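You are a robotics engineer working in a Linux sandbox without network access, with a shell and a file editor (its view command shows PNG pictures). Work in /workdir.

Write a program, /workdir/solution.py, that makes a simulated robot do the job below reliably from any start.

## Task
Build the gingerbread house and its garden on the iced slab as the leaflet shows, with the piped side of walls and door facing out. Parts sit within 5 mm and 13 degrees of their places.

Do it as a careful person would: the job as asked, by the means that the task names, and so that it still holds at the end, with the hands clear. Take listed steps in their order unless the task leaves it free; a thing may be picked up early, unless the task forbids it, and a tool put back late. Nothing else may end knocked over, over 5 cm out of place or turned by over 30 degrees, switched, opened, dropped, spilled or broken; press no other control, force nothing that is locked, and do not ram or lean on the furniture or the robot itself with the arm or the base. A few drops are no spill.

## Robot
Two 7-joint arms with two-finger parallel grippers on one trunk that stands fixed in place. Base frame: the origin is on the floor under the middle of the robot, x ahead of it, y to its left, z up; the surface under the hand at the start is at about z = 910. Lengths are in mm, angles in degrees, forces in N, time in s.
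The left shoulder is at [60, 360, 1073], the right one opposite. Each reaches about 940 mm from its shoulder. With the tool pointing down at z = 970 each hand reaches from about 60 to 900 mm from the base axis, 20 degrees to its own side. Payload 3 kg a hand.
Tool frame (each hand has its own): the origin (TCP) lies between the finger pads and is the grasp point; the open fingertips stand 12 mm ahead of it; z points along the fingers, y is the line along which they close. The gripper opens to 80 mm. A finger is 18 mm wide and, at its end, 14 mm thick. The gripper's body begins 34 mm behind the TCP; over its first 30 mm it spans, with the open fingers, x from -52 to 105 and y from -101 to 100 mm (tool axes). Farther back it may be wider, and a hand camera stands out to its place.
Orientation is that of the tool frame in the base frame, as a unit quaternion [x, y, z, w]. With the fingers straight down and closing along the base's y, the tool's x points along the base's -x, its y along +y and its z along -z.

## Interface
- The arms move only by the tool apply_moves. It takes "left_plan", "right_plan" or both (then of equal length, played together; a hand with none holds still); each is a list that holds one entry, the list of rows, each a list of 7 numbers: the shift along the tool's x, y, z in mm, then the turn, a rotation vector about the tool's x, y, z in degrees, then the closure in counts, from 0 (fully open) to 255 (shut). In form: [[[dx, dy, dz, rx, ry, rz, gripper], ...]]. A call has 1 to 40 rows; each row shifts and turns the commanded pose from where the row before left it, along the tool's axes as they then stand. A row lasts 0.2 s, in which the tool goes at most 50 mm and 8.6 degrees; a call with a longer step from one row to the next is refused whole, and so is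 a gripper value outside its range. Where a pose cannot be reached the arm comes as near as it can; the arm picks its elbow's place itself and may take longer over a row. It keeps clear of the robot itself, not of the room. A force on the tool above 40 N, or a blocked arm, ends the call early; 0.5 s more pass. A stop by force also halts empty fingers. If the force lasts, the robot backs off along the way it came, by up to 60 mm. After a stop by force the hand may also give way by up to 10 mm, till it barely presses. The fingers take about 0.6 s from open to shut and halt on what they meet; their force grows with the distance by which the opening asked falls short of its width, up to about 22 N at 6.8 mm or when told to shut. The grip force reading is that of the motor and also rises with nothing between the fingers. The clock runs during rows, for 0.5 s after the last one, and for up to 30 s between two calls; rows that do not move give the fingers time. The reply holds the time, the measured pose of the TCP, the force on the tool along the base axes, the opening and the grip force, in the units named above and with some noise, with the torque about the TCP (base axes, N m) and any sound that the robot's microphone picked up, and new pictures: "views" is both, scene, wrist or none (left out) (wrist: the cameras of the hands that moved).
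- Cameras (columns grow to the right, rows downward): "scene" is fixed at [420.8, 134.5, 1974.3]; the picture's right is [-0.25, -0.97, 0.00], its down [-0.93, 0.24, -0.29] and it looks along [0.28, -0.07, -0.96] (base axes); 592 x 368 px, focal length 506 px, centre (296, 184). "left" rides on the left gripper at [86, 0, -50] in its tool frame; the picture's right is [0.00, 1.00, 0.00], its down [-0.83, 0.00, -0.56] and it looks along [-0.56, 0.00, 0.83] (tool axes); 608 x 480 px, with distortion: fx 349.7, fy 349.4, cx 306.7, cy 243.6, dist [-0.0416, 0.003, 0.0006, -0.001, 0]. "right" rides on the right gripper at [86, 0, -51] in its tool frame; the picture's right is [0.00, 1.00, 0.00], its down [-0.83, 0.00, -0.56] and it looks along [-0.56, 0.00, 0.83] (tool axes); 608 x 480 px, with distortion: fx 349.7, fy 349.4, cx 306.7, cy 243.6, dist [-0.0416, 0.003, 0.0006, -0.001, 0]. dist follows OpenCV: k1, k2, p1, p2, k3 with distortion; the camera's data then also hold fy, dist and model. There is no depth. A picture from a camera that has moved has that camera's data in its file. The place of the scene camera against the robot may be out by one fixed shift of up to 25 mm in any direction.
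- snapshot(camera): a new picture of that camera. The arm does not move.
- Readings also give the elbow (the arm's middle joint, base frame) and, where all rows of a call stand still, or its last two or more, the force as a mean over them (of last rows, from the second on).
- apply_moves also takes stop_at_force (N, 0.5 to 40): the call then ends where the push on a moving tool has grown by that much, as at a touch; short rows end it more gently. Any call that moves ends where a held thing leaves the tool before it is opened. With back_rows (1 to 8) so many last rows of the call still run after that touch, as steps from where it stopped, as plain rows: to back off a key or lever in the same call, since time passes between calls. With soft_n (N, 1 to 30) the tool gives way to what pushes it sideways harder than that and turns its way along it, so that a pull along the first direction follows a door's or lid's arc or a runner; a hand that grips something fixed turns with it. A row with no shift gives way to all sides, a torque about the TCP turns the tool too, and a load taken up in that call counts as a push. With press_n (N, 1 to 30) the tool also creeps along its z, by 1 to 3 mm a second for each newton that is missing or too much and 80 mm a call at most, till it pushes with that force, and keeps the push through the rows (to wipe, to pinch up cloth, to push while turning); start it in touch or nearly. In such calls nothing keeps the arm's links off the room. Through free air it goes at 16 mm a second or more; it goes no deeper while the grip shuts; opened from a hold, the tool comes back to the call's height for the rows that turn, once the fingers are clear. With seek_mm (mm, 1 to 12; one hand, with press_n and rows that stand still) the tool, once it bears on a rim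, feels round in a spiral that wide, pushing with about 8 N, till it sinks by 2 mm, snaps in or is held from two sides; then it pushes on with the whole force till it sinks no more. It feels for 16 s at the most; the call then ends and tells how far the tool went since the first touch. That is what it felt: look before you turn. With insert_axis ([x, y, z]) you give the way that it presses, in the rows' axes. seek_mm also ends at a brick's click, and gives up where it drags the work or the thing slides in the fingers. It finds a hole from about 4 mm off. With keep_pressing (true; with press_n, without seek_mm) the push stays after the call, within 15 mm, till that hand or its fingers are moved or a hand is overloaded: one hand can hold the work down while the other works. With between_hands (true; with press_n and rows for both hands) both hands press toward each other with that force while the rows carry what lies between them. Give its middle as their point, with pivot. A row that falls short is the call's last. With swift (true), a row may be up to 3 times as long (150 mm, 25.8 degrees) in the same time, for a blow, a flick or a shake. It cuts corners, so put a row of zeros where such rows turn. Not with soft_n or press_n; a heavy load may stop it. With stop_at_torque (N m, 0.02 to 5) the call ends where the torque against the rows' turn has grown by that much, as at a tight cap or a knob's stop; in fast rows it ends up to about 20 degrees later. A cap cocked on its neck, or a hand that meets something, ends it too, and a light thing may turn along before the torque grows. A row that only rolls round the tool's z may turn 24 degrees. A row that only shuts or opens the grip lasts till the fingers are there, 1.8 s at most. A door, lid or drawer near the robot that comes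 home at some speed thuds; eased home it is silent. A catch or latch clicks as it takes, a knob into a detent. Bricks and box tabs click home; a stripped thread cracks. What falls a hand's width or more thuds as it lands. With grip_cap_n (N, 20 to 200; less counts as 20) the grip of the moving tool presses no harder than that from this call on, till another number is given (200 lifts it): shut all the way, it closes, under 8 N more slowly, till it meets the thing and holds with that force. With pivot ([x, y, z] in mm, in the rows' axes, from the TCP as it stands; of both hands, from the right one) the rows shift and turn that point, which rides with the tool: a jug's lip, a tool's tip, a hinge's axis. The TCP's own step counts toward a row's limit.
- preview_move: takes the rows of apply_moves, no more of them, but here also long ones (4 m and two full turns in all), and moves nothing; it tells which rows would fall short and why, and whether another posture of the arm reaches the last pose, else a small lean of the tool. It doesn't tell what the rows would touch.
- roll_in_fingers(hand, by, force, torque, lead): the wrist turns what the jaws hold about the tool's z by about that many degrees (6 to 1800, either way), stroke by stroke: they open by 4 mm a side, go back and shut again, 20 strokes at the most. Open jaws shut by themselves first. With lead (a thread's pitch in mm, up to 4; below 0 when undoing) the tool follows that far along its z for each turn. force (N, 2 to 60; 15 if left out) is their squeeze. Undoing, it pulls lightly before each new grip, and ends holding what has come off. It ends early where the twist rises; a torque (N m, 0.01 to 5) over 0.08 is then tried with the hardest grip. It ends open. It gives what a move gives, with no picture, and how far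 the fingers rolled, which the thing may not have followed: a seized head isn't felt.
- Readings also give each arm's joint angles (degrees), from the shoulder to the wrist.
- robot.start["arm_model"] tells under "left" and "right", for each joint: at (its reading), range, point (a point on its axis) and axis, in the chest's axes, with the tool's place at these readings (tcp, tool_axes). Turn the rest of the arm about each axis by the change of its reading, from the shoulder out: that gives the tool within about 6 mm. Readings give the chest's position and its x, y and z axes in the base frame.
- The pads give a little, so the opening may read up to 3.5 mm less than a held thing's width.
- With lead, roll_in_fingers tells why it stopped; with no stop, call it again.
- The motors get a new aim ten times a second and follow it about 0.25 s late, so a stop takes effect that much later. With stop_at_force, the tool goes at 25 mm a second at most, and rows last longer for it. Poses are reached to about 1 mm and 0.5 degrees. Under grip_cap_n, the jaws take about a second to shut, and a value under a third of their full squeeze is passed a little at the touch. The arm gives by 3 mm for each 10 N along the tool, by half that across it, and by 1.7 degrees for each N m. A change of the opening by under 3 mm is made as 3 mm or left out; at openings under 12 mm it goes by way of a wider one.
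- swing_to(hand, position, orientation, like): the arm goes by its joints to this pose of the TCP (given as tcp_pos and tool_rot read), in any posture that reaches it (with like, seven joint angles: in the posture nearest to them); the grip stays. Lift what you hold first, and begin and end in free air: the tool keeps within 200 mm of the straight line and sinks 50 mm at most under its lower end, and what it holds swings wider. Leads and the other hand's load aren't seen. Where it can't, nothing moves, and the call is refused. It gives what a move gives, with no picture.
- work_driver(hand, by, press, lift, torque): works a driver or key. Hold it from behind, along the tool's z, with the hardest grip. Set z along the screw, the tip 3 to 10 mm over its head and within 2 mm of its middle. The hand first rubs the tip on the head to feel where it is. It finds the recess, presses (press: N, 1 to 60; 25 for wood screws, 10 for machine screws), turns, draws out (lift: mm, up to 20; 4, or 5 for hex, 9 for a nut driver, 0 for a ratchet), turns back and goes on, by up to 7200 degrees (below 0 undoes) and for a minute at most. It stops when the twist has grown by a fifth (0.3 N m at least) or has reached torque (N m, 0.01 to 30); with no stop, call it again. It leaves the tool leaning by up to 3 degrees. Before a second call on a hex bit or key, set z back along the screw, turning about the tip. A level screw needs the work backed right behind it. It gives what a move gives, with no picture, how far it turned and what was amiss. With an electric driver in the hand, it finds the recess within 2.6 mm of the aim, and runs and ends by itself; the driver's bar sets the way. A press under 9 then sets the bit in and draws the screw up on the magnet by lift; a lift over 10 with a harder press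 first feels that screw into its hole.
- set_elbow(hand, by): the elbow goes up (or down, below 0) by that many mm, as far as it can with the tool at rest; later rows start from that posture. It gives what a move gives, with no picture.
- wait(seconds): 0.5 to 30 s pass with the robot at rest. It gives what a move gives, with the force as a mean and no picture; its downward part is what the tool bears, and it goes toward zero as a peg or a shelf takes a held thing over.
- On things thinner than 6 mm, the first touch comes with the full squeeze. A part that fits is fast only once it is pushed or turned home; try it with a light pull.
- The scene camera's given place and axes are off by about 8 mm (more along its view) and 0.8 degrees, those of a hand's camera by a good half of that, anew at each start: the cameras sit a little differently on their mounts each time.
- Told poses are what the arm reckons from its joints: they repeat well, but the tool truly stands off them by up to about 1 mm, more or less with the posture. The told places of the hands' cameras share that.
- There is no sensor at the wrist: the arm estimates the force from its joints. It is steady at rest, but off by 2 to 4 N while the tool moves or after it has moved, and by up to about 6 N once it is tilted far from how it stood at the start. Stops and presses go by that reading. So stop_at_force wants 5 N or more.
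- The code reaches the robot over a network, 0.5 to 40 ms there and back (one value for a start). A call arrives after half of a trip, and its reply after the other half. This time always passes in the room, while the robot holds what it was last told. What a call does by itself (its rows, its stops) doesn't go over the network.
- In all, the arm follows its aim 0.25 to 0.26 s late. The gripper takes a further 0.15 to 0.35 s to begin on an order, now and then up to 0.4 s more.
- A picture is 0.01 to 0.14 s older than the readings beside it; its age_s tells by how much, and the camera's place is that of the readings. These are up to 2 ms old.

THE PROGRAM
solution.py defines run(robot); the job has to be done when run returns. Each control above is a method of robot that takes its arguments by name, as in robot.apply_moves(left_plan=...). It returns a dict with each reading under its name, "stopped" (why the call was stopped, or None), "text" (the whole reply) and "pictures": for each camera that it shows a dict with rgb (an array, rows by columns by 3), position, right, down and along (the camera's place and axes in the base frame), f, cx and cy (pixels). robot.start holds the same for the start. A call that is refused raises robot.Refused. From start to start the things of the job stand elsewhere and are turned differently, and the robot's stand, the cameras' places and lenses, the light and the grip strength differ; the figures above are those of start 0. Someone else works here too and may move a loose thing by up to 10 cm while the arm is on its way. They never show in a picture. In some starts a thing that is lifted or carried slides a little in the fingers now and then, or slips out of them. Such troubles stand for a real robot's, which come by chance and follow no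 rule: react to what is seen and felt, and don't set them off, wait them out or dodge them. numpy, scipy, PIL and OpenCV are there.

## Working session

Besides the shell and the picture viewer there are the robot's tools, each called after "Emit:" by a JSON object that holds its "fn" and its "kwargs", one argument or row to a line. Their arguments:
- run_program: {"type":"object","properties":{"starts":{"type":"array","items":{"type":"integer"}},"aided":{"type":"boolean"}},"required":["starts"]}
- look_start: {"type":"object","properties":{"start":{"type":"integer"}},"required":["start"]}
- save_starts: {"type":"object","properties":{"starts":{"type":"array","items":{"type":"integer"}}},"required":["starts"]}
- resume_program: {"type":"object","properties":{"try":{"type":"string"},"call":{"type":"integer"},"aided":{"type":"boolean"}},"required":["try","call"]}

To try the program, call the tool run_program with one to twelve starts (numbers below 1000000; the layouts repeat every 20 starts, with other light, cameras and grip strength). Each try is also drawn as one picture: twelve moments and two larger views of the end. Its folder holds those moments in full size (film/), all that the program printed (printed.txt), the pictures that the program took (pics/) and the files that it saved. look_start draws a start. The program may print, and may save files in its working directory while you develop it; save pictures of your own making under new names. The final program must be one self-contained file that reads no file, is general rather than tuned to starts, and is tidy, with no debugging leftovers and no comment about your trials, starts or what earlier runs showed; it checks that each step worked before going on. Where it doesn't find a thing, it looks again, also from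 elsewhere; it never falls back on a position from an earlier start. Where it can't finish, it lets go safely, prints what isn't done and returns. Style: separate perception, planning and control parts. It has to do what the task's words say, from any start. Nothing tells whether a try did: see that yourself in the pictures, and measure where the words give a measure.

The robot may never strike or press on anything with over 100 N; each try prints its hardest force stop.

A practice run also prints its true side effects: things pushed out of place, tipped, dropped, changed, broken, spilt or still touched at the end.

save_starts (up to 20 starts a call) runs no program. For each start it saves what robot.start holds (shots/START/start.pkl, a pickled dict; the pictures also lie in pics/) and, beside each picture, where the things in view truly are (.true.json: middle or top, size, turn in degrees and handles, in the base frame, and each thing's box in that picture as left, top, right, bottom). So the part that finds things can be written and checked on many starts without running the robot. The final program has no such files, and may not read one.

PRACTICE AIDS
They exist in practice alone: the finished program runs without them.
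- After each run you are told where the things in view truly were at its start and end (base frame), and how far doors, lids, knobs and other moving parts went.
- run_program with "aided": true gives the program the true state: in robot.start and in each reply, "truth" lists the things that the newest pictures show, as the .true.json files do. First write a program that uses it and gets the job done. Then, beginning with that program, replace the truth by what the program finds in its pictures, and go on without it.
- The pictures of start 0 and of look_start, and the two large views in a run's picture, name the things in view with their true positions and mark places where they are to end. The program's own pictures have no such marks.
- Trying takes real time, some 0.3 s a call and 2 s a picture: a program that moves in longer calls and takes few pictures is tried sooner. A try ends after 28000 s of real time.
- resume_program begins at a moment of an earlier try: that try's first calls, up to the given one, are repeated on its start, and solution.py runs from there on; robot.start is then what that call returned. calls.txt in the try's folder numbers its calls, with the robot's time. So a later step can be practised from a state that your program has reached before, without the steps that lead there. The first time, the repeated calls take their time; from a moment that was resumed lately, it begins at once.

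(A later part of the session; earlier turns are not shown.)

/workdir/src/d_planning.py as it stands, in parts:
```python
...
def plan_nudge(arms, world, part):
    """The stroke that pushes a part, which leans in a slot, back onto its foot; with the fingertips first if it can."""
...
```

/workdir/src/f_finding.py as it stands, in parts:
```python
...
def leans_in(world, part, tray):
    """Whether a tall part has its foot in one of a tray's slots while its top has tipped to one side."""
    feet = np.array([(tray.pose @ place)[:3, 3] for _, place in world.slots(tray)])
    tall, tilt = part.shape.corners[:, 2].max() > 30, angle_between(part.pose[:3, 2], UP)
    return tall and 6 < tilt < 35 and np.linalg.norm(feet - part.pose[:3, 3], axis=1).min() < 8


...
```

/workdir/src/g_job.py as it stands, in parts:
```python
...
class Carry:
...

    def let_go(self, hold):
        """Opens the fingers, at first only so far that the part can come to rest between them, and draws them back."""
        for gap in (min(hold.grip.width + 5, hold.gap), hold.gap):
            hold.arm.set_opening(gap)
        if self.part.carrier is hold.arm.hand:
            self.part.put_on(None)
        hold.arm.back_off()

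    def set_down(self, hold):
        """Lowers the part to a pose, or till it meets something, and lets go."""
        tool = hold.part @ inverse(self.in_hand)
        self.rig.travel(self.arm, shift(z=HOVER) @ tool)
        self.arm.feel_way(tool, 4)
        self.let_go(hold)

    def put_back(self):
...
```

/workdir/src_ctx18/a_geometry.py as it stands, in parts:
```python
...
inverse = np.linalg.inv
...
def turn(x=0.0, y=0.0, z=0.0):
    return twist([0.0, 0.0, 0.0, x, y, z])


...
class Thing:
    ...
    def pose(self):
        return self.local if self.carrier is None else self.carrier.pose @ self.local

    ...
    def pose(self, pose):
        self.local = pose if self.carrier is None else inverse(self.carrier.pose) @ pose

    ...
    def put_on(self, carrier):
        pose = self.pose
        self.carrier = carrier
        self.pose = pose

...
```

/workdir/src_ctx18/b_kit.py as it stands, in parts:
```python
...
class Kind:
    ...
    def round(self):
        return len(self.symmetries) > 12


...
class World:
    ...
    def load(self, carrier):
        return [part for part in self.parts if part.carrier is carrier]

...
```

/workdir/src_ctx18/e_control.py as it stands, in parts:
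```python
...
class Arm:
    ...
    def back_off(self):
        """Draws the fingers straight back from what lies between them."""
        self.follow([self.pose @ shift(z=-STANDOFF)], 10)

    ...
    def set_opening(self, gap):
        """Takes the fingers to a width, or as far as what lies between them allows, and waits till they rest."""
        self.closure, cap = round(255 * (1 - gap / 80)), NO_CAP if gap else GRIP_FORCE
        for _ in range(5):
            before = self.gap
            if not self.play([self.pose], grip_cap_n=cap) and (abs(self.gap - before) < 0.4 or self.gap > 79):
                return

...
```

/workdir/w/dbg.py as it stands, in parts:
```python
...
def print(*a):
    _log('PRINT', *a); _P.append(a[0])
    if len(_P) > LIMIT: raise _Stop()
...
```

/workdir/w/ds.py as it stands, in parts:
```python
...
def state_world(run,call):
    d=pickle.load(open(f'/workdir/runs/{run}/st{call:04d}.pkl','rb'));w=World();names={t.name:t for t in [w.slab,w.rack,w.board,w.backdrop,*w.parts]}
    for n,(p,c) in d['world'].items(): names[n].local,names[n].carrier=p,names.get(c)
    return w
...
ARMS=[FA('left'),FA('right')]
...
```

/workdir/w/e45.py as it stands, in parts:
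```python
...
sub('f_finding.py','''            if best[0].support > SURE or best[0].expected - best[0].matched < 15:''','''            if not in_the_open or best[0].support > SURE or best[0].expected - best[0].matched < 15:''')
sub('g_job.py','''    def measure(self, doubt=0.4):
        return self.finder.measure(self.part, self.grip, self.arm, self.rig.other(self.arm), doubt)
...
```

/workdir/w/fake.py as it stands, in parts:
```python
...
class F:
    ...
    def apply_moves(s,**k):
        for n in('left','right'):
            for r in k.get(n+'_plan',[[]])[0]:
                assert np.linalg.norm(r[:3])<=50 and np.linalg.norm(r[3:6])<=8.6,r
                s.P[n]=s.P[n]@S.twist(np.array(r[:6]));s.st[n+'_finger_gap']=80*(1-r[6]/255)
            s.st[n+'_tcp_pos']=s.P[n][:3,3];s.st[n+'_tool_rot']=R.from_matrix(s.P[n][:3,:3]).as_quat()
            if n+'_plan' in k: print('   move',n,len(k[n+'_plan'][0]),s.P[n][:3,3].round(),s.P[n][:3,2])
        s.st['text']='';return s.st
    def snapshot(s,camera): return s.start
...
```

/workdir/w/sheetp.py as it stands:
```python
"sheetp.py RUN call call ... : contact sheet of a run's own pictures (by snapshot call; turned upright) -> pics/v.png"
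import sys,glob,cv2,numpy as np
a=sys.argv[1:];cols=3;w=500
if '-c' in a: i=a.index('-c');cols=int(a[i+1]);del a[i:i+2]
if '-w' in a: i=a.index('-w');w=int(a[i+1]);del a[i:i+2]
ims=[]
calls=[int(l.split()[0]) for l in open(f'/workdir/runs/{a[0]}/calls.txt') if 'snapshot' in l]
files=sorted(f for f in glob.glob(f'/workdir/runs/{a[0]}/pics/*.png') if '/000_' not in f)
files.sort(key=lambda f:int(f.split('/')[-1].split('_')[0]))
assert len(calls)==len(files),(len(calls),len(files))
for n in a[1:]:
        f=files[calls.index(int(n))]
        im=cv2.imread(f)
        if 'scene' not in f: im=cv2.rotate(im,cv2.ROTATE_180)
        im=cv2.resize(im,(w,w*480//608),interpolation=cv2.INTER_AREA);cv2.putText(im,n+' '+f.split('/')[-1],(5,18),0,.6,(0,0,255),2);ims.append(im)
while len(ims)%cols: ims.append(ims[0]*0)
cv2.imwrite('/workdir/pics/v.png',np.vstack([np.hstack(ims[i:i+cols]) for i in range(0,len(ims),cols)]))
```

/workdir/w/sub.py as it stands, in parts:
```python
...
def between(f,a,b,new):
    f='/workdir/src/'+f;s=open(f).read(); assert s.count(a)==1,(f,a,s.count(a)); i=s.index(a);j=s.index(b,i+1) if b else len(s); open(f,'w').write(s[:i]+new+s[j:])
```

```bash
cd /workdir; r=$(ls -d runs/*_start176 | tail -1); grep -E "=====|PRINT|slid|plan |NUDGE|SHOVE|IN PLACE|Trace|Error" $r/log.txt | cut -c1-190
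```

```text
[255 1s] ===== set in the plain gable
[259 6s]   plan plain gable NONE
[274 10s]   slid rack [-72.   0.   0.] [-64.59  -7.02  -0.  ] -0.7174744802274126
[278 13s]   plan plain gable | left g0.7 c0.9 gap25 at[ 0.  0. 72.] z[-0.21  0.5  -0.84] | left g0.7 c0.4 gap25 at[ 0.  0. 72.] z[-0.01 -0.5  -0.87]
[317 17s]   IN PLACE plain gable False [0. 0.] [0. 0. 0.] belief-truth [-10.63   0.15   0.5 ] size [126.0, 7.0, 93.0]
[317 17s] PRINT Setback (set in the plain gable): it is not seen in its place after it was let go.
[317 17s] ===== set in the plain gable
[330 28s]   plan plain gable | left g1.7 c1.1 gap25 at[ 0.  0. 72.] z[-0.19 -0.7  -0.68] | left g1.7 c0.0 gap25 at[ 0.  0. 72.] z[-0.02 -0.71 -0.71]
[369 32s]   IN PLACE plain gable True [0.43 0.1 ] [ 0.27  0.11 -0.31] belief-truth [-0.28 -0.74  0.19] size [126.0, 7.0, 93.0]
[369 32s] ===== set in the star gable
[383 45s]   plan star gable | left g0.0 c0.0 gap25 at[ 0.  0. 72.] z[-0.25 -0.   -0.97] | left g0.0 c0.0 gap25 at[ 0.  0. 72.] z[-0. -0. -1.]
[421 48s]   IN PLACE star gable True [0.25 0.49] [ 0.05 -0.1  -0.23] belief-truth [-0.36  0.28  0.27] size [126.0, 7.0, 93.0]
[421 48s] ===== set in the left side wall
[425 51s]   plan left side wall | left g0.0 c0.0 gap25 at[ 0.  0. 43.] z[-0.01 -0.01 -1.  ] | left g0.0 c0.0 gap25 at[ 0.  0. 43.] z[-0. -0. -1.]
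[483 54s]   IN PLACE left side wall True [0.74 0.31] [-0.23  0.07 -0.7 ] belief-truth [ 0.64  0.19 -0.7 ] size [75.0, 7.0, 56.0]
[483 54s] ===== set in the right side wall
[487 57s]   plan right side wall | left g0.0 c0.0 gap25 at[ 0.  0. 43.] z[-0.01 -0.   -1.  ] | left g0.0 c0.0 gap25 at[ 0.  0. 43.] z[-0. -0. -1.]
[545 61s]   IN PLACE right side wall True [0.22 0.77] [-0.01 -0.04 -0.21] belief-truth [ 0.45  0.14 -0.21] size [75.0, 7.0, 56.0]
[545 61s] ===== set in the door
[549 64s]   plan door | left g3.0 c0.5 gap50 at[-7.5  0.  27. ] z[ 0.27 -0.   -0.96] | left g3.0 c1.0 gap50 at[-7.5  0.  27. ] z[ 0.26 -0.01 -0.97]
[611 68s]   IN PLACE door True [0.71 1.27] [-0.27 -0.12 -0.65] belief-truth [ 1.23  0.19 -0.65] size [32.0, 7.0, 50.0]
[611 68s] ===== set in the green tree
[615 70s]   plan green tree | left g0.0 c0.0 gap25 at[ 0.  0. 54.] z[ 0. -0. -1.] | left g0.0 c0.0 gap25 at[ 0.  0. 54.] z[-0. -0. -1.]
[630 71s] PRINT Setback (lowering the green tree): the left hand has lost its hold.
[638 71s] PRINT Setback (set in the green tree): it slipped out of the fingers.
[638 71s] ===== set in the green tree
[659 91s]   IN PLACE plain gable True [0.56 0.23] [ 0.31  0.34 -0.32] belief-truth [-0.18 -0.69  0.18] size [126.0, 7.0, 93.0]
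[659 92s]   IN PLACE star gable True [0.12 0.5 ] [-0.03  0.09 -0.07] belief-truth [-0.51  0.12  0.43] size [126.0, 7.0, 93.0]
[659 93s]   IN PLACE left side wall True [0.59 0.3 ] [-0.28 -0.35 -0.39] belief-truth [ 0.37 -0.34 -0.39] size [75.0, 7.0, 56.0]
[659 94s]   IN PLACE right side wall True [0.32 0.34] [-0.23 -0.13 -0.17] belief-truth [ 0.16 -0.09 -0.17] size [75.0, 7.0, 56.0]
[659 95s]   IN PLACE door True [0.45 0.81] [-0.24 -0.36 -0.13] belief-truth [ 0.8  -0.02 -0.13] size [32.0, 7.0, 50.0]
[665 101s]   plan green tree | left g0.7 c1.1 gap25 at[ 0.  0. 54.] z[-0.24 -0.5  -0.83] | left g0.7 c0.0 gap25 at[ 0.  0. 54.] z[-0.01 -0.5  -0.87]
[713 105s]   IN PLACE green tree True [1.07 1.9 ] [-0.04 -1.03 -0.32] belief-truth [-0.62 -2.03  0.18] size [58.0, 7.0, 69.0]
[713 105s] ===== set in the white tree
[727 114s]   plan white tree | left g0.0 c0.0 gap25 at[ 0. 16. 54.] z[-0.24 -0.   -0.97] | left g0.0 c1.1 gap25 at[ 0. 16. 54.] z[-0. -0. -1.]
[786 119s]   IN PLACE white tree True [1.08 0.79] [-0.35  0.11 -1.01] belief-truth [ 0.12 -0.25 -1.01] size [58.0, 7.0, 78.0]
[786 119s] ===== drag the rack back
[801 121s]   slid rack [51.67  5.62  0.  ] [-14.53   1.58  -0.  ] 1.8239070919489921
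[801 121s] ===== push the slab back
[809 121s]   slid slab [86.05 -2.12 -0.  ] [-13.4  10.   -0. ] -1.4119912293239458
[809 121s] ===== check the house
[822 124s]   IN PLACE plain gable True [0.66 0.17] [-0.48  0.35 -0.29] belief-truth [-0.32 -0.32  0.21] size [126.0, 7.0, 93.0]
[822 126s]   IN PLACE star gable True [0.55 0.39] [-0.54  0.1  -0.  ] belief-truth [-0.38 -0.49  0.5 ] size [126.0, 7.0, 93.0]
[822 127s]   IN PLACE left side wall True [1.41 0.07] [-1.25 -0.45 -0.46] belief-truth [ 0.06 -0.06 -0.46] size [75.0, 7.0, 56.0]
[822 128s]   IN PLACE right side wall True [1.31 0.65] [-1.27 -0.26 -0.12] belief-truth [-0.24 -0.84 -0.12] size [75.0, 7.0, 56.0]
[822 129s]   IN PLACE door True [0.64 0.38] [-0.5  -0.39 -0.01] belief-truth [ 0.17  0.32 -0.01] size [32.0, 7.0, 50.0]
[822 130s]   IN PLACE green tree True [1.09 0.04] [-0.91 -0.31 -0.53] belief-truth [ 0.62  0.06 -0.03] size [58.0, 7.0, 69.0]
[822 131s]   IN PLACE white tree True [1.02 0.54] [-0.66 -0.27 -0.74] belief-truth [ 0.88  0.07 -0.74] size [58.0, 7.0, 78.0]
[822 131s] ===== set in the right fence
[826 134s]   plan right fence | left g0.2 c0.0 gap25 at[ 0.  0. 27.] z[-0.02  0.26 -0.97] | left g0.2 c0.0 gap25 at[ 0.  0. 27.] z[ 0.01  0.26 -0.97]
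[868 137s]   IN PLACE right fence True [0.49 0.21] [0.25 0.26 0.34] belief-truth [0.3  0.1  0.34] size [60.0, 7.0, 38.0]
[868 137s] ===== set in the left fence
[872 140s]   plan left fence | left g1.0 c0.0 gap78 at[ 0.  0. 24.] z[-0.01 -0.   -1.  ] | left g1.0 c0.0 gap78 at[ 0.  0. 24.] z[-0. -0. -1.]
[912 143s]   IN PLACE left fence True [0.82 0.37] [-0.48 -0.64  0.16] belief-truth [0.69 0.18 0.16] size [60.0, 7.0, 38.0]
[912 143s] ===== check all parts
[926 146s]   IN PLACE plain gable True [0.74 0.2 ] [-0.5   0.45 -0.31] belief-truth [-0.33 -0.23  0.19] size [126.0, 7.0, 93.0]
[926 148s]   IN PLACE star gable True [0.55 0.39] [-0.53  0.12 -0.06] belief-truth [-0.39 -0.42  0.44] size [126.0, 7.0, 93.0]
[926 149s]   IN PLACE left side wall True [1.5  0.22] [-1.35 -0.44 -0.48] belief-truth [ 0.01 -0.06 -0.48] size [75.0, 7.0, 56.0]
[926 150s]   IN PLACE right side wall True [1.3  0.52] [-1.27 -0.16 -0.23] belief-truth [-0.22 -0.74 -0.23] size [75.0, 7.0, 56.0]
[926 151s]   IN PLACE door True [0.44 1.09] [-0.27 -0.35 -0.04] belief-truth [ 0.45  0.37 -0.04] size [32.0, 7.0, 50.0]
[926 152s]   IN PLACE green tree True [1.09 0.16] [-0.89 -0.21 -0.6 ] belief-truth [ 0.71  0.17 -0.1 ] size [58.0, 7.0, 69.0]
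[926 154s]   IN PLACE white tree True [1.03 0.42] [-0.69 -0.28 -0.71] belief-truth [ 0.91  0.08 -0.71] size [58.0, 7.0, 78.0]
[926 155s]   IN PLACE right fence True [0.49 0.85] [0.16 0.35 0.31] belief-truth [-0.44  0.48  0.31] size [60.0, 7.0, 38.0]
[926 156s]   IN PLACE left fence True [0.91 0.43] [-0.45 -0.76  0.22] belief-truth [0.63 0.35 0.22] size [60.0, 7.0, 38.0]
[928 157s] PRINT The house and its garden stand.
```

```bash
cd /workdir/runs; awk '$1>=296 && $1<=317' 050_start176/moves.txt | cut -c1-170; grep -E "^\[(29[6-9]|30[0-9]|31[0-7]) " 050_start176/log.txt | cut -c1-220; echo; awk '$1>=352 && $1<=369' 050_start176/moves.txt | cut -c1-170;  grep -E "^\[(35[2-9]|36[0-9]) " 050_start176/log.txt | cut -c1-220
```

```text
298 left 5 [ 0.28  0.43 -0.59 -0.32 -0.1  -0.08] [ 775.3   80.4 1004.1] [ 1.9 -2.3  0.7] 6.6 22.1 [20 41 -7 72 38 65 89] 
299 left 2 [-0.39 -0.24  0.35  0.    0.    0.  ] [ 776.2   80.4 1003.6] [ 1.4 -2.3  0.5] 6.6 22.6 [20 42 -7 71 38 66 89] 
302 left 2 [ 0.27 -0.39 -0.09  0.11 -0.17 -0.06] [ 776.1   80.2 1003.7] [ 1.6 -1.7  0.5] 6.6 22.7 [20 41 -7 72 38 65 88] 
303 left 2 [ 0.05  0.72 -0.08  0.18 -0.02 -0.04] [ 775.    80.2 1003.8] [ 1.3 -1.9  0.4] 6.6 22.3 [20 41 -7 72 38 65 88] 
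304 left 2 [-0.1  -0.54  0.29 -0.16  0.   -0.04] [ 775.9   80.1 1003.5] [ 0.8 -1.4 -0.4] 6.6 21.7 [20 41 -7 72 38 65 88] 
305 left 2 [-0.01 -0.1   0.11 -0.   -0.    0.  ] [ 775.8   80.1 1003.4] [ 0.9 -1.6 -0.6] 6.6 22.3 [20 41 -7 72 38 65 88] 
306 left 5 [ 0.39  0.02 -0.48  0.19  0.07 -0.04] [775.7  80.3 992.1] [-0.7 -1.3  2.3] 6.6 23.0 [20 42 -6 73 38 64 88] 
309 left 1 [ 0.04  0.1   0.14 -0.12  0.08  0.14] [775.6  80.2 992. ] [-0.4 -1.4  2.3] 6.6 21.9 [20 42 -7 73 38 64 88] 
310 left 1 [-0.49  0.3   0.64  0.12 -0.08 -0.14] [775.3  80.3 991.2] [-0.5 -0.7  0.8] 11.7 0.0 [20 42 -6 73 38 64 88] 
311 left 1 [ 0.19 -0.1  -0.12 -0.08  0.08 -0.02] [775.4  80.2 991.4] [-0.3 -0.9  0.7] 11.7 0.1 [20 42 -6 73 38 64 88] 
312 left 1 [0. 0. 0. 0. 0. 0.] [775.4  80.2 991.4] [-0.3 -0.7  0.9] 25.7 0.0 [20 42 -6 73 38 64 88] 
313 left 1 [0. 0. 0. 0. 0. 0.] [775.4  80.2 991.4] [-0.3 -0.6  0.6] 25.7 0.1 [20 42 -6 73 38 64 88] 
314 left 8 [-0.55  0.11 -0.46  0.08 -0.08  0.02] [ 776.2  111.2 1043.3] [ 0.4 -2.2  0.3] 25.7 0.0 [18 38 -7 72 37 69 88] 
316 left 1 [ 0.17 -0.    0.1   0.    0.   -0.  ] [ 776.2  111.  1043.3] [ 0.2 -2.3  0.2] 80.0 0.0 [18 38 -7 72 37 69 88] 
[297 15s]   fit [89, 90] plain gable 153/155+63/66 d[ 0.77  0.09  0.97  0.28 -0.11  0.64] slab 558/566+409/410 d[ 0.26  0.49  0.   -0.    0.    0.04]
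[297 15s]   measured [-0.6   1.3  29.45 -0.12  0.79 -0.47] in hand [ 0.77  0.09  0.97  0.28 -0.11  0.64] belief-truth [ 0.53 -0.21 -0.05] size [126.0, 7.0, 93.0]
[301 16s]   fit [91, 92] plain gable 105/111+62/63 d[ 0.03  0.12  0.06  0.26 -0.08  0.46] slab 517/524+328/331 d[-0.04  0.01  0.    0.    0.   -0.  ]
[301 16s]   measured [ 0.05 -0.25 11.11 -0.18 -0.43  0.06] in hand [ 0.8   0.12  1.03  0.27 -0.19  0.46] belief-truth [-0.14  0.28 -0.39] size [126.0, 7.0, 93.0]
[306 16s]   feel left short 0.6 [-0.7 -1.3  2.3]
[308 16s]   fit [93, 94] plain gable 103/105+61/62 d[ 0.09  0.26  0.12  0.02 -0.14  0.44] slab 479/486+268/272 d[-0.05 -0.09  0.    0.    0.   -0.02]
[308 16s]   measured [ 0.19  0.03 -0.45 -0.08 -0.07  0.05] in hand [ 0.88  0.27  1.16  0.02 -0.34  0.44] belief-truth [ 0.37 -0.01  0.05] size [126.0, 7.0, 93.0]
[311 16s]   opening left 12 11.7 0.1
[313 16s]   opening left 25 25.7 0.1
[317 17s]   fit [95, 96] plain gable 39/116+29/99 d[ 0.24 -1.96 -1.27 -2.15  1.26  0.03] slab 480/487+428/428 d[-0.14  0.05  0.   -0.    0.    0.02]
[317 17s]   IN PLACE plain gable False [0. 0.] [0. 0. 0.] belief-truth [-10.63   0.15   0.5 ] size [126.0, 7.0, 93.0]
[317 17s] PRINT Setback (set in the plain gable): it is not seen in its place after it was let go.
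[317 17s] ===== set in the plain gable

352 left 2 [-0.68 -0.6   0.84 -0.    0.   -0.  ] [ 774.5   78.7 1002.8] [ 1.3 -1.2  0.7] 6.6 23.2 [ -4  43  25  78  34  57 -96] 
353 left 2 [ 0.06  0.25 -0.2  -0.    0.   -0.  ] [ 775.3   79.7 1002.9] [ 0.4 -2.2  0.3] 6.6 23.2 [ -4  43  25  78  34  57 -96] 
356 left 2 [ 0.14  0.19 -0.38 -0.05 -0.06 -0.14] [ 776.3   80.6 1003.2] [ 0.6 -2.1 -0.4] 6.6 23.2 [ -4  43  25  78  34  56 -96] 
357 left 2 [ 0.24 -0.01  0.04  0.    0.    0.  ] [ 776.2   80.5 1003. ] [ 0.6 -1.8 -0.3] 6.6 22.8 [ -4  43  25  78  34  56 -96] 
358 left 5 [-0.78  0.4  -0.3  -0.05  0.09 -0.14] [776.5  79.9 991.8] [ 1.7 -2.6  2.1] 6.6 22.9 [ -4  44  25  78  34  56 -96] 
361 left 1 [-0.   -0.1   0.    0.03  0.03  0.07] [776.4  79.9 991.8] [ 1.4 -2.7  2.6] 6.6 22.8 [ -4  44  25  78  34  56 -96] 
362 left 1 [ 0.78 -0.11  0.07  0.    0.   -0.  ] [776.3  80.4 991.2] [ 1.  -1.2  0.8] 11.7 0.1 [ -4  44  25  78  34  56 -96] 
363 left 1 [ 0. -0.  0.  0.  0. -0.] [776.3  80.4 991.2] [ 1.  -1.2  0.8] 11.7 0.1 [ -4  44  25  78  34  56 -96] 
364 left 1 [-0.21 -0.   -0.21  0.09 -0.03  0.22] [776.3  80.4 991.5] [ 1.2 -1.   0.4] 25.7 0.0 [ -4  44  25  78  34  56 -96] 
365 left 1 [-0. -0.  0. -0.  0. -0.] [776.3  80.4 991.5] [ 1.1 -1.3  0.4] 25.7 0.0 [ -4  44  25  78  34  56 -96] 
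366 left 8 [-0.03 -0.11  0.03 -0.    0.   -0.  ] [ 776.9  123.1 1033.6] [ 1.3 -1.9 -1.2] 25.7 0.1 [ -8  40  25  78  34  61 -96] 
368 left 1 [-0.07  0.1   0.07 -0.    0.   -0.  ] [ 777.   123.  1033.6] [ 1.5 -1.8 -1. ] 79.6 0.0 [ -8  40  25  78  34  61 -96] 
[355 31s]   fit [107, 108] plain gable 96/100+44/44 d[-0.05 -0.37  0.24  0.44 -0.05  0.41] slab 437/437+206/210 d[ 0.3   0.35 -0.   -0.    0.   -0.03]
[355 31s]   measured [ 0.83  0.63 10.87  0.06 -0.02 -0.38] in hand [-0.7  -0.37  0.76  0.44  0.53  0.41] belief-truth [-0.11 -0.35 -0.63] size [126.0, 7.0, 93.0]
[358 31s]   feel left short 0.9 [ 1.7 -2.6  2.1]
[360 31s]   fit [109, 110] plain gable 85/88+37/40 d[ 0.04 -0.41 -0.21  0.54 -0.12  0.36] slab 401/402+216/220 d[ 0.03 -0.06 -0.   -0.   -0.    0.01]
[360 31s]   measured [-0.11  0.14 -0.12  0.03 -0.17  0.09] in hand [-0.66 -0.43  0.55  0.54  0.42  0.36] belief-truth [-0.01 -0.96  0.38] size [126.0, 7.0, 93.0]
[363 31s]   opening left 12 11.7 0.1
[365 31s]   opening left 25 25.7 0.0
[369 32s]   fit [111, 112] plain gable 107/112+60/63 d[-0.02  0.1  -0.31  0.07  0.02  0.1 ] slab 396/398+407/414 d[-0.3  -0.03 -0.   -0.   -0.    0.02]
[369 32s]   IN PLACE plain gable True [0.43 0.1 ] [ 0.27  0.11 -0.31] belief-truth [-0.28 -0.74  0.19] size [126.0, 7.0, 93.0]
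[369 32s] ===== set in the star gable
```

```bash
cd /workdir; sed -n '307,317p' runs/050_start176/calls.txt | cut -c1-260; cat > solution.py <<'E'
import numpy as np
def run(robot):
    def tell(label):
        r=robot.snapshot(camera='right');T=r['truth'];T=T.get('things',T) if isinstance(T,dict) else T
        print(label,[(t['centre'],t['tilt'],t['yaw'],t['foot_top_z']) for t in T if 'plain' in t['name']])
    def row(c,z=0,n=1,**k):
        r=robot.apply_moves(left_plan=[[[0,0,z,0,0,0,c]]*n],**k);return r['left_finger_gap'],r['left_tcp_pos'],r['left_wrist_force']
    tell('held')
    for c in (217,217,175,175): tell(row(c,grip_cap_n=200))
    for k in range(4): tell(row(175,-7.5,2))
    tell(row(0,grip_cap_n=200))
E
```

```text
307 731.4 s snapshot
308 731.4 s snapshot
309 732.6 s apply_moves
310 733.7 s apply_moves
311 734.5 s apply_moves
312 735.4 s apply_moves
313 736.1 s apply_moves
314 738.2 s apply_moves
315 738.2 s snapshot
316 740.1 s apply_moves
317 740.1 s snapshot
```

Emit:
{"fn": "resume_program", "kwargs": {
  "try": "050_start176",
  "call": 309,
  "aided": true
}}

```text
start 176: the program ran to its end; ended at 742 s after 19 calls; force stops 0; side effects: none; picture: runs/051_start176/film.png
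truly, at the start (base frame, mm): iced cake slab middle [781.0, 70.0, 919.0], turned -91.0 degrees; plain gable wall middle [858.0, 443.0, 968.0], turned -86.0 degrees; star gable wall middle [813.0, 440.0, 968.0], turned -86.0 degrees; gingerbread side wall middle [769.0, 436.0, 950.0], turned -86.0 degrees; gingerbread roof panel middle [792.0, -166.0, 944.0], turned -87.0 degrees; gingerbread fence middle [679.0, 429.0, 941.0], turned -86.0 degrees; peppermint stick middle [684.0, -167.0, 953.0], turned -87.0 degrees; gingerbread side wall middle [724.0, 433.0, 950.0], turned -86.0 degrees; gingerbread roof panel middle [797.0, -251.0, 944.0], turned -87.0 degrees; gingerbread fence middle [634.0, 426.0, 941.0], turned -86.0 degrees; peppermint stick middle [687.0, -217.0, 953.0], turned -87.0 degrees; wafer roll middle [812.0, -298.0, 928.0], turned 96.0 degrees; chocolate door middle [719.0, 297.0, 947.0], turned -86.0 degrees; gingerbread chimney middle [694.0, -347.0, 977.0], turned -87.0 degrees; green tree biscuit middle [869.0, 308.0, 956.0], turned -86.0 degrees; white tree biscuit middle [794.0, 303.0, 961.0], turned -86.0 degrees
truly, at the end (base frame, mm): iced cake slab middle [689.0, 81.0, 919.0], turned -91.0 degrees; plain gable wall middle [775.0, 79.0, 966.0], turned 89.0 degrees; star gable wall middle [738.0, 424.0, 967.0], turned -90.0 degrees; gingerbread side wall middle [683.0, 424.0, 950.0], turned -90.0 degrees; gingerbread roof panel middle [792.0, -166.0, 944.0], turned -87.0 degrees; gingerbread fence middle [593.0, 424.0, 941.0], turned -90.0 degrees; peppermint stick middle [684.0, -167.0, 953.0], turned -87.0 degrees; gingerbread side wall middle [638.0, 424.0, 950.0], turned -90.0 degrees; gingerbread roof panel middle [797.0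, -251.0, 944.0], turned -87.0 degrees; gingerbread fence middle [548.0, 425.0, 941.0], turned -90.0 degrees; peppermint stick middle [687.0, -217.0, 953.0], turned -87.0 degrees; wafer roll middle [812.0, -297.0, 929.0], turned 96.0 degrees; chocolate door middle [623.0, 289.0, 947.0], turned -90.0 degrees; gingerbread chimney middle [694.0, -347.0, 977.0], turned -87.0 degrees; green tree biscuit middle [773.0, 289.0, 956.0], turned -90.0 degrees; white tree biscuit middle [706.0, 289.0, 960.0], turned -90.0 degrees
held [([775.0, 79.0, 966.0], 0, 89.0, [920.0, 1013.0])]
(11.7, [775.5, 80.5, 991.3], [-0.1, -0.9, 0.8]) [([774.0, 79.0, 966.0], 2, 89.0, [920.0, 1013.0])]
(11.7, [775.6, 80.4, 991.5], [0.0, -0.7, 0.7]) [([775.0, 79.0, 966.0], 0, 89.0, [920.0, 1013.0])]
(25.7, [775.6, 80.4, 991.5], [-0.4, -0.9, 0.7]) [([775.0, 79.0, 966.0], 0, 89.0, [920.0, 1013.0])]
(25.7, [775.6, 80.4, 991.5], [-0.3, -0.6, 0.7]) [([775.0, 79.0, 966.0], 0, 89.0, [920.0, 1013.0])]
(25.7, [775.9, 88.3, 1004.8], [1.3, -0.7, 0.7]) [([775.0, 79.0, 966.0], 0, 89.0, [920.0, 1013.0])]
(25.7, [776.1, 95.5, 1017.3], [0.5, -1.7, 0.2]) [([775.0, 79.0, 966.0], 0, 89.0, [920.0, 1013.0])]
(25.7, [776.0, 102.7, 1030.5], [0.9, -1.8, -0.7]) [([775.0, 79.0, 966.0], 0, 89.0, [920.0, 1013.0])]
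(25.7, [776.4, 110.8, 1043.6], [0.3, -2.2, -0.9]) [([775.0, 79.0, 966.0], 0, 89.0, [920.0, 1013.0])]
(80.0, [776.4, 111.1, 1043.1], [0.1, -1.8, -0.8]) [([775.0, 79.0, 966.0], 0, 89.0, [920.0, 1013.0])]
```

```bash
cd /workdir; cat > solution.py <<'E'
import numpy as np
def run(robot):
    def tell(label):
        r=robot.snapshot(camera='right');T=r['truth'];T=T.get('things',T) if isinstance(T,dict) else T
        print(label,[(t['centre'],t['tilt'],t['yaw'],t['foot_top_z']) for t in T if 'plain' in t['name']])
    def row(c,z=0,n=1,**k):
        r=robot.apply_moves(left_plan=[[[0,0,z,0,0,0,c]]*n],**k);return r['left_finger_gap'],r['left_tcp_pos'],r['left_wrist_force']
    tell('opened')
    tell(row(175))
    for k in range(2): tell(row(175,-10,3))
E
```

```text
(no output)
```

Emit:
{"fn": "resume_program", "kwargs": {
  "try": "050_start176",
  "call": 313,
  "aided": true
}}

```text
start 176: the program ran to its end; ended at 739 s after 7 calls; force stops 0; side effects: none; picture: runs/052_start176/film.png
truly, at the start (base frame, mm): iced cake slab middle [781.0, 70.0, 919.0], turned -91.0 degrees; plain gable wall middle [858.0, 443.0, 968.0], turned -86.0 degrees; star gable wall middle [813.0, 440.0, 968.0], turned -86.0 degrees; gingerbread side wall middle [769.0, 436.0, 950.0], turned -86.0 degrees; gingerbread roof panel middle [792.0, -166.0, 944.0], turned -87.0 degrees; gingerbread fence middle [679.0, 429.0, 941.0], turned -86.0 degrees; peppermint stick middle [684.0, -167.0, 953.0], turned -87.0 degrees; gingerbread side wall middle [724.0, 433.0, 950.0], turned -86.0 degrees; gingerbread roof panel middle [797.0, -251.0, 944.0], turned -87.0 degrees; gingerbread fence middle [634.0, 426.0, 941.0], turned -86.0 degrees; peppermint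 stick middle [687.0, -217.0, 953.0], turned -87.0 degrees; wafer roll middle [812.0, -298.0, 928.0], turned 96.0 degrees; chocolate door middle [719.0, 297.0, 947.0], turned -86.0 degrees; gingerbread chimney middle [694.0, -347.0, 977.0], turned -87.0 degrees; green tree biscuit middle [869.0, 308.0, 956.0], turned -86.0 degrees; white tree biscuit middle [794.0, 303.0, 961.0], turned -86.0 degrees
truly, at the end (base frame, mm): iced cake slab middle [689.0, 81.0, 919.0], turned -91.0 degrees; plain gable wall middle [775.0, 79.0, 966.0], turned 89.0 degrees; star gable wall middle [738.0, 424.0, 967.0], turned -90.0 degrees; gingerbread side wall middle [683.0, 424.0, 950.0], turned -90.0 degrees; gingerbread roof panel middle [792.0, -166.0, 944.0], turned -87.0 degrees; gingerbread fence middle [593.0, 424.0, 941.0], turned -90.0 degrees; peppermint stick middle [684.0, -167.0, 953.0], turned -87.0 degrees; gingerbread side wall middle [638.0, 424.0, 950.0], turned -90.0 degrees; gingerbread roof panel middle [797.0, -251.0, 944.0], turned -87.0 degrees; gingerbread fence middle [548.0, 425.0, 941.0], turned -90.0 degrees; peppermint stick middle [687.0, -217.0, 953.0], turned -87.0 degrees; wafer roll middle [812.0, -297.0, 929.0], turned 96.0 degrees; chocolate door middle [623.0, 289.0, 947.0], turned -90.0 degrees; gingerbread chimney middle [694.0, -347.0, 977.0], turned -87.0 degrees; green tree biscuit middle [773.0, 289.0, 956.0], turned -90.0 degrees; white tree biscuit middle [706.0, 289.0, 960.0], turned -90.0 degrees
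opened [([775.0, 79.0, 966.0], 0, 89.0, [920.0, 1013.0])]
(25.7, [775.5, 80.3, 991.5], [-0.1, -0.8, 0.8]) [([775.0, 79.0, 966.0], 0, 89.0, [920.0, 1013.0])]
(25.7, [776.3, 96.0, 1017.7], [0.7, -1.8, -0.1]) [([775.0, 79.0, 966.0], 0, 89.0, [920.0, 1013.0])]
(25.7, [776.4, 110.8, 1042.9], [1.0, -1.8, -0.6]) [([775.0, 79.0, 966.0], 0, 89.0, [920.0, 1013.0])]
```

```bash
cd /workdir; cat > solution.py <<'E'
import numpy as np
def run(robot):
    def tell(label):
        r=robot.snapshot(camera='right');T=r['truth'];T=T.get('things',T) if isinstance(T,dict) else T
        print(label,[(t['centre'],t['tilt'],t['yaw'],t['foot_top_z']) for t in T if 'plain' in t['name']])
    def row(c,z=0,n=1,**k):
        r=robot.apply_moves(left_plan=[[[0,0,z,0,0,0,c]]*n],**k);return r['left_finger_gap'],r['left_tcp_pos'],r['left_wrist_force']
    tell('backed off')
    robot.snapshot(camera='left')
    tell(row(175))
    tell(row(0))
E
cd w; python sheetp.py 050_start176 307 308 315 317 -c 2 -w 560
```

```text
Traceback (most recent call last):
  File "/workdir/w/sheetp.py", line 10, in <module>
    assert len(calls)==len(files),(len(calls),len(files))
           ^^^^^^^^^^^^^^^^^^^^^^
AssertionError: (265, 189)
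```

Emit:
{"fn": "resume_program", "kwargs": {
  "try": "050_start176",
  "call": 314,
  "aided": true
}}

```text
start 176: the program ran to its end; ended at 741 s after 6 calls; force stops 0; side effects: none; picture: runs/053_start176/film.png
truly, at the start (base frame, mm): iced cake slab middle [781.0, 70.0, 919.0], turned -91.0 degrees; plain gable wall middle [858.0, 443.0, 968.0], turned -86.0 degrees; star gable wall middle [813.0, 440.0, 968.0], turned -86.0 degrees; gingerbread side wall middle [769.0, 436.0, 950.0], turned -86.0 degrees; gingerbread roof panel middle [792.0, -166.0, 944.0], turned -87.0 degrees; gingerbread fence middle [679.0, 429.0, 941.0], turned -86.0 degrees; peppermint stick middle [684.0, -167.0, 953.0], turned -87.0 degrees; gingerbread side wall middle [724.0, 433.0, 950.0], turned -86.0 degrees; gingerbread roof panel middle [797.0, -251.0, 944.0], turned -87.0 degrees; gingerbread fence middle [634.0, 426.0, 941.0], turned -86.0 degrees; peppermint stick middle [687.0, -217.0, 953.0], turned -87.0 degrees; wafer roll middle [812.0, -298.0, 928.0], turned 96.0 degrees; chocolate door middle [719.0, 297.0, 947.0], turned -86.0 degrees; gingerbread chimney middle [694.0, -347.0, 977.0], turned -87.0 degrees; green tree biscuit middle [869.0, 308.0, 956.0], turned -86.0 degrees; white tree biscuit middle [794.0, 303.0, 961.0], turned -86.0 degrees
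truly, at the end (base frame, mm): iced cake slab middle [689.0, 81.0, 919.0], turned -91.0 degrees; plain gable wall middle [775.0, 79.0, 966.0], turned 89.0 degrees; star gable wall middle [738.0, 424.0, 967.0], turned -90.0 degrees; gingerbread side wall middle [683.0, 424.0, 950.0], turned -90.0 degrees; gingerbread roof panel middle [792.0, -166.0, 944.0], turned -87.0 degrees; gingerbread fence middle [593.0, 424.0, 941.0], turned -90.0 degrees; peppermint stick middle [684.0, -167.0, 953.0], turned -87.0 degrees; gingerbread side wall middle [638.0, 424.0, 950.0], turned -90.0 degrees; gingerbread roof panel middle [797.0, -251.0, 944.0], turned -87.0 degrees; gingerbread fence middle [548.0, 425.0, 941.0], turned -90.0 degrees; peppermint stick middle [687.0, -217.0, 953.0], turned -87.0 degrees; wafer roll middle [812.0, -297.0, 929.0], turned 96.0 degrees; chocolate door middle [623.0, 289.0, 947.0], turned -90.0 degrees; gingerbread chimney middle [694.0, -347.0, 977.0], turned -87.0 degrees; green tree biscuit middle [773.0, 289.0, 956.0], turned -90.0 degrees; white tree biscuit middle [706.0, 289.0, 960.0], turned -90.0 degrees
backed off [([775.0, 79.0, 966.0], 0, 89.0, [920.0, 1013.0])]
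(25.7, [776.2, 110.9, 1043.2], [0.7, -2.1, 0.1]) [([775.0, 79.0, 966.0], 0, 89.0, [920.0, 1013.0])]
(80.0, [776.2, 110.9, 1043.2], [0.6, -1.8, 0.0]) [([775.0, 79.0, 966.0], 0, 89.0, [920.0, 1013.0])]
```

Emit:
{"fn": "resume_program", "kwargs": {
  "try": "050_start176",
  "call": 316,
  "aided": true
}}

```text
start 176: the program ran to its end; ended at 743 s after 6 calls; force stops 0; side effects: none; picture: runs/054_start176/film.png
truly, at the start (base frame, mm): iced cake slab middle [781.0, 70.0, 919.0], turned -91.0 degrees; plain gable wall middle [858.0, 443.0, 968.0], turned -86.0 degrees; star gable wall middle [813.0, 440.0, 968.0], turned -86.0 degrees; gingerbread side wall middle [769.0, 436.0, 950.0], turned -86.0 degrees; gingerbread roof panel middle [792.0, -166.0, 944.0], turned -87.0 degrees; gingerbread fence middle [679.0, 429.0, 941.0], turned -86.0 degrees; peppermint stick middle [684.0, -167.0, 953.0], turned -87.0 degrees; gingerbread side wall middle [724.0, 433.0, 950.0], turned -86.0 degrees; gingerbread roof panel middle [797.0, -251.0, 944.0], turned -87.0 degrees; gingerbread fence middle [634.0, 426.0, 941.0], turned -86.0 degrees; peppermint stick middle [687.0, -217.0, 953.0], turned -87.0 degrees; wafer roll middle [812.0, -298.0, 928.0], turned 96.0 degrees; chocolate door middle [719.0, 297.0, 947.0], turned -86.0 degrees; gingerbread chimney middle [694.0, -347.0, 977.0], turned -87.0 degrees; green tree biscuit middle [869.0, 308.0, 956.0], turned -86.0 degrees; white tree biscuit middle [794.0, 303.0, 961.0], turned -86.0 degrees
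truly, at the end (base frame, mm): iced cake slab middle [689.0, 81.0, 919.0], turned -91.0 degrees; plain gable wall middle [775.0, 79.0, 966.0], turned 89.0 degrees; star gable wall middle [738.0, 424.0, 967.0], turned -90.0 degrees; gingerbread side wall middle [683.0, 424.0, 950.0], turned -90.0 degrees; gingerbread roof panel middle [792.0, -166.0, 944.0], turned -87.0 degrees; gingerbread fence middle [593.0, 424.0, 941.0], turned -90.0 degrees; peppermint stick middle [684.0, -167.0, 953.0], turned -87.0 degrees; gingerbread side wall middle [638.0, 424.0, 950.0], turned -90.0 degrees; gingerbread roof panel middle [797.0, -251.0, 944.0], turned -87.0 degrees; gingerbread fence middle [548.0, 425.0, 941.0], turned -90.0 degrees; peppermint stick middle [687.0, -217.0, 953.0], turned -87.0 degrees; wafer roll middle [812.0, -297.0, 929.0], turned 96.0 degrees; chocolate door middle [623.0, 289.0, 947.0], turned -90.0 degrees; gingerbread chimney middle [694.0, -347.0, 977.0], turned -87.0 degrees; green tree biscuit middle [773.0, 289.0, 956.0], turned -90.0 degrees; white tree biscuit middle [706.0, 289.0, 960.0], turned -90.0 degrees
backed off [([775.0, 79.0, 966.0], 0, 89.0, [920.0, 1013.0])]
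(25.4, [776.1, 110.9, 1043.2], [0.5, -1.9, 0.0]) [([775.0, 79.0, 966.0], 0, 89.0, [920.0, 1013.0])]
(80.0, [776.1, 110.9, 1043.3], [0.5, -2.0, 0.1]) [([775.0, 79.0, 966.0], 0, 89.0, [920.0, 1013.0])]
```

```bash
cd /workdir; python - <<'E'
import pickle
for n in (93,94,95,96):
    d=pickle.load(open(f'/workdir/runs/050_start176/s{n:03d}.pkl','rb'))
    T=d['truth'];T=T.get('things',T) if isinstance(T,dict) else T
    print(n,d['call'],d['side'],[(t['centre'],t['tilt']) for t in T if 'plain' in t['name'] or 'slab' in t['name']])
E
```

```text
93 307 right [([689.0, 81.0, 919.0], 0), ([775.0, 79.0, 966.0], 0)]
94 308 left [([689.0, 81.0, 919.0], 0), ([775.0, 79.0, 966.0], 0)]
95 315 right [([689.0, 81.0, 919.0], 0), ([786.0, 79.0, 966.0], 14)]
96 317 left [([689.0, 81.0, 919.0], 0), ([786.0, 79.0, 966.0], 14)]
```

```bash
cd /workdir/w; cat > e46.py <<'E'
from sub import *
between('g_job.py','    def let_go(self, hold):','    def set_down(','''    def let_go(self, hold):
        """Opens the fingers and draws them back.

        At first they open only so far that the part can come to rest between them. Round a thin biscuit
        that is left standing they stay that close, so that it cannot tip over.
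        """
        arm, left_alone = hold.arm, self.part.carrier is hold.arm.hand
        arm.set_opening(min(hold.grip.width + 6, hold.gap))
        if hold.grip.width > 7 or not left_alone:
            arm.set_opening(hold.gap)
        if left_alone:
            self.part.put_on(None)
        arm.back_off()

''')
E
python e46.py; cat > t70.py <<'E'
from ds import *
for run,call in (('048_start178',594),('048_start176',255)):
  w=state_world(run,call)
  for p in w.parts[:6]:
    for tray in (w.slab,w.rack):
      if leans_in(w,p,tray):
        t=time.time();r=plan_nudge(ARMS,w,p);print(run,p.name,tray.name,p.pose[:3,2],r and (r[0].side,r[1][:3,3],r[1][:3,2],r[2]),round(time.time()-t,1))
w=state_world('050_start176',809)
for p in w.parts:
  if p.carrier is w.slab:
    keep=p.local
    for a in (-16,16):
      p.local=p.seat@turn(y=a)
      r=leans_in(w,p,w.slab) and plan_nudge(ARMS,w,p);print(p.name,a,r and (r[0].side,(inverse(w.slab.pose)@r[1])[:3,3],r[1][:3,2],r[2]))
    p.local=keep
E
python t70.py; cat > x.py <<'E'
LIMIT,TRIES=8,6
RESUME='048_start178/st0541.pkl'
UNTIL='left roof'
E
./build.sh dbg x
```

```text
048_start178 plain gable slab [ 0.33 -0.    0.94] ('left', array([ 827.39,   96.25, 1004.92]), array([ 0.17, -0.  , -0.98]), array([-31.19,   0.35,  -0.  ])) 0.4
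048_start178 door slab [-0.25  0.01  0.97] ('right', array([654.84,  91.1 , 968.48]), array([ 0.34, -0.01, -0.94]), array([14.21, -0.3 , -0.  ])) 0.0
048_start176 plain gable rack [0.25 0.01 0.97] ('left', array([ 875.1 ,  440.16, 1008.59]), array([ 0.17,  0.01, -0.98]), array([-24.05,  -1.26,  -0.  ])) 0.0
plain gable -16 None
plain gable 16 ('left', array([-3.56,  0.  , 72.49]), array([ 0.34, -0.01, -0.94]), array([27.49, -0.68, -0.  ]))
star gable -16 ('left', array([-87.56,   0.  ,  72.49]), array([ 0.34, -0.01, -0.94]), array([27.49, -0.68, -0.  ]))
star gable 16 ('left', array([ 0.62,  8.  , 77.67]), array([ 0.17, -0.  , -0.98]), array([-26.69,   0.66,  -0.  ]))
left side wall -16 ('left', array([-8.  , 79.75, 46.09]), array([-0.  , -0.17, -0.98]), array([ -0.43, -17.29,  -0.  ]))
left side wall 16 ('left', array([-8.  , 15.56, 50.19]), array([-0.01, -0.34, -0.94]), array([ 0.4 , 16.15, -0.  ]))
right side wall -16 ('right', array([ -8.  , -82.59,  41.73]), array([ 0.01,  0.5 , -0.87]), array([ 0.43, 17.29, -0.  ]))
right side wall 16 None
door -16 ('left', array([-85.59,   0.  ,  41.48]), array([ 0.17, -0.  , -0.98]), array([15.64, -0.39, -0.  ]))
door 16 None
green tree -16 None
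green tree 16 None
white tree -16 None
white tree 16 None
2688 solution.py
```

Emit:
{"fn": "resume_program", "kwargs": {
  "try": "048_start178",
  "call": 541,
  "aided": true
}}

```text
start 178: the program ran to its end; ended at 1358 s after 298 calls; force stops 0; side effects: none; picture: runs/055_start178/film.png
truly, at the start (base frame, mm): iced cake slab middle [702.0, 89.0, 919.0], turned -91.0 degrees; plain gable wall middle [805.0, 439.0, 968.0], turned -95.0 degrees; star gable wall middle [760.0, 443.0, 968.0], turned -95.0 degrees; gingerbread side wall middle [715.0, 446.0, 950.0], turned -95.0 degrees; gingerbread roof panel middle [753.0, -121.0, 944.0], turned -91.0 degrees; gingerbread fence middle [626.0, 453.0, 941.0], turned -95.0 degrees; peppermint stick middle [645.0, -114.0, 953.0], turned -91.0 degrees; gingerbread side wall middle [671.0, 450.0, 950.0], turned -95.0 degrees; gingerbread roof panel middle [751.0, -206.0, 944.0], turned -91.0 degrees; gingerbread fence middle [581.0, 457.0, 941.0], turned -95.0 degrees; peppermint stick middle [644.0, -164.0, 953.0], turned -91.0 degrees; wafer roll middle [491.0, -255.0, 923.0], turned 44.0 degrees; chocolate door middle [645.0, 317.0, 947.0], turned -95.0 degrees; gingerbread chimney middle [641.0, -294.0, 977.0], turned -91.0 degrees; green tree biscuit middle [794.0, 305.0, 956.0], turned -95.0 degrees; white tree biscuit middle [720.0, 311.0, 961.0], turned -95.0 degrees
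truly, at the end (base frame, mm): iced cake slab middle [578.0, 111.0, 919.0], turned -91.0 degrees; plain gable wall middle [665.0, 110.0, 966.0], turned 89.0 degrees; star gable wall middle [581.0, 111.0, 966.0], turned -91.0 degrees; gingerbread side wall middle [624.0, 157.0, 948.0], turned 179.0 degrees; gingerbread roof panel middle [753.0, -121.0, 944.0], turned -91.0 degrees; gingerbread fence middle [626.0, 454.0, 941.0], turned -95.0 degrees; gingerbread side wall middle [623.0, 64.0, 948.0], turned -1.0 degrees; gingerbread roof panel middle [622.0, 71.0, 1003.0], turned -91.0 degrees; gingerbread fence middle [581.0, 457.0, 941.0], turned -95.0 degrees; peppermint stick middle [644.0, -164.0, 953.0], turned -91.0 degrees; wafer roll middle [491.0, -255.0, 923.0], turned 44.0 degrees; chocolate door middle [569.0, 111.0, 945.0], turned -90.0 degrees; gingerbread chimney middle [631.0, 24.0, 975.0], turned 89.0 degrees; green tree biscuit middle [794.0, 305.0, 956.0], turned -95.0 degrees; white tree biscuit middle [719.0, 311.0, 961.0], turned -95.0 degrees; red gumdrop middle [701.0, -383.0, 922.0], turned 51.0 degrees
3 prints; ['Setback (set in the door): it does not go in as it is held.']
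```

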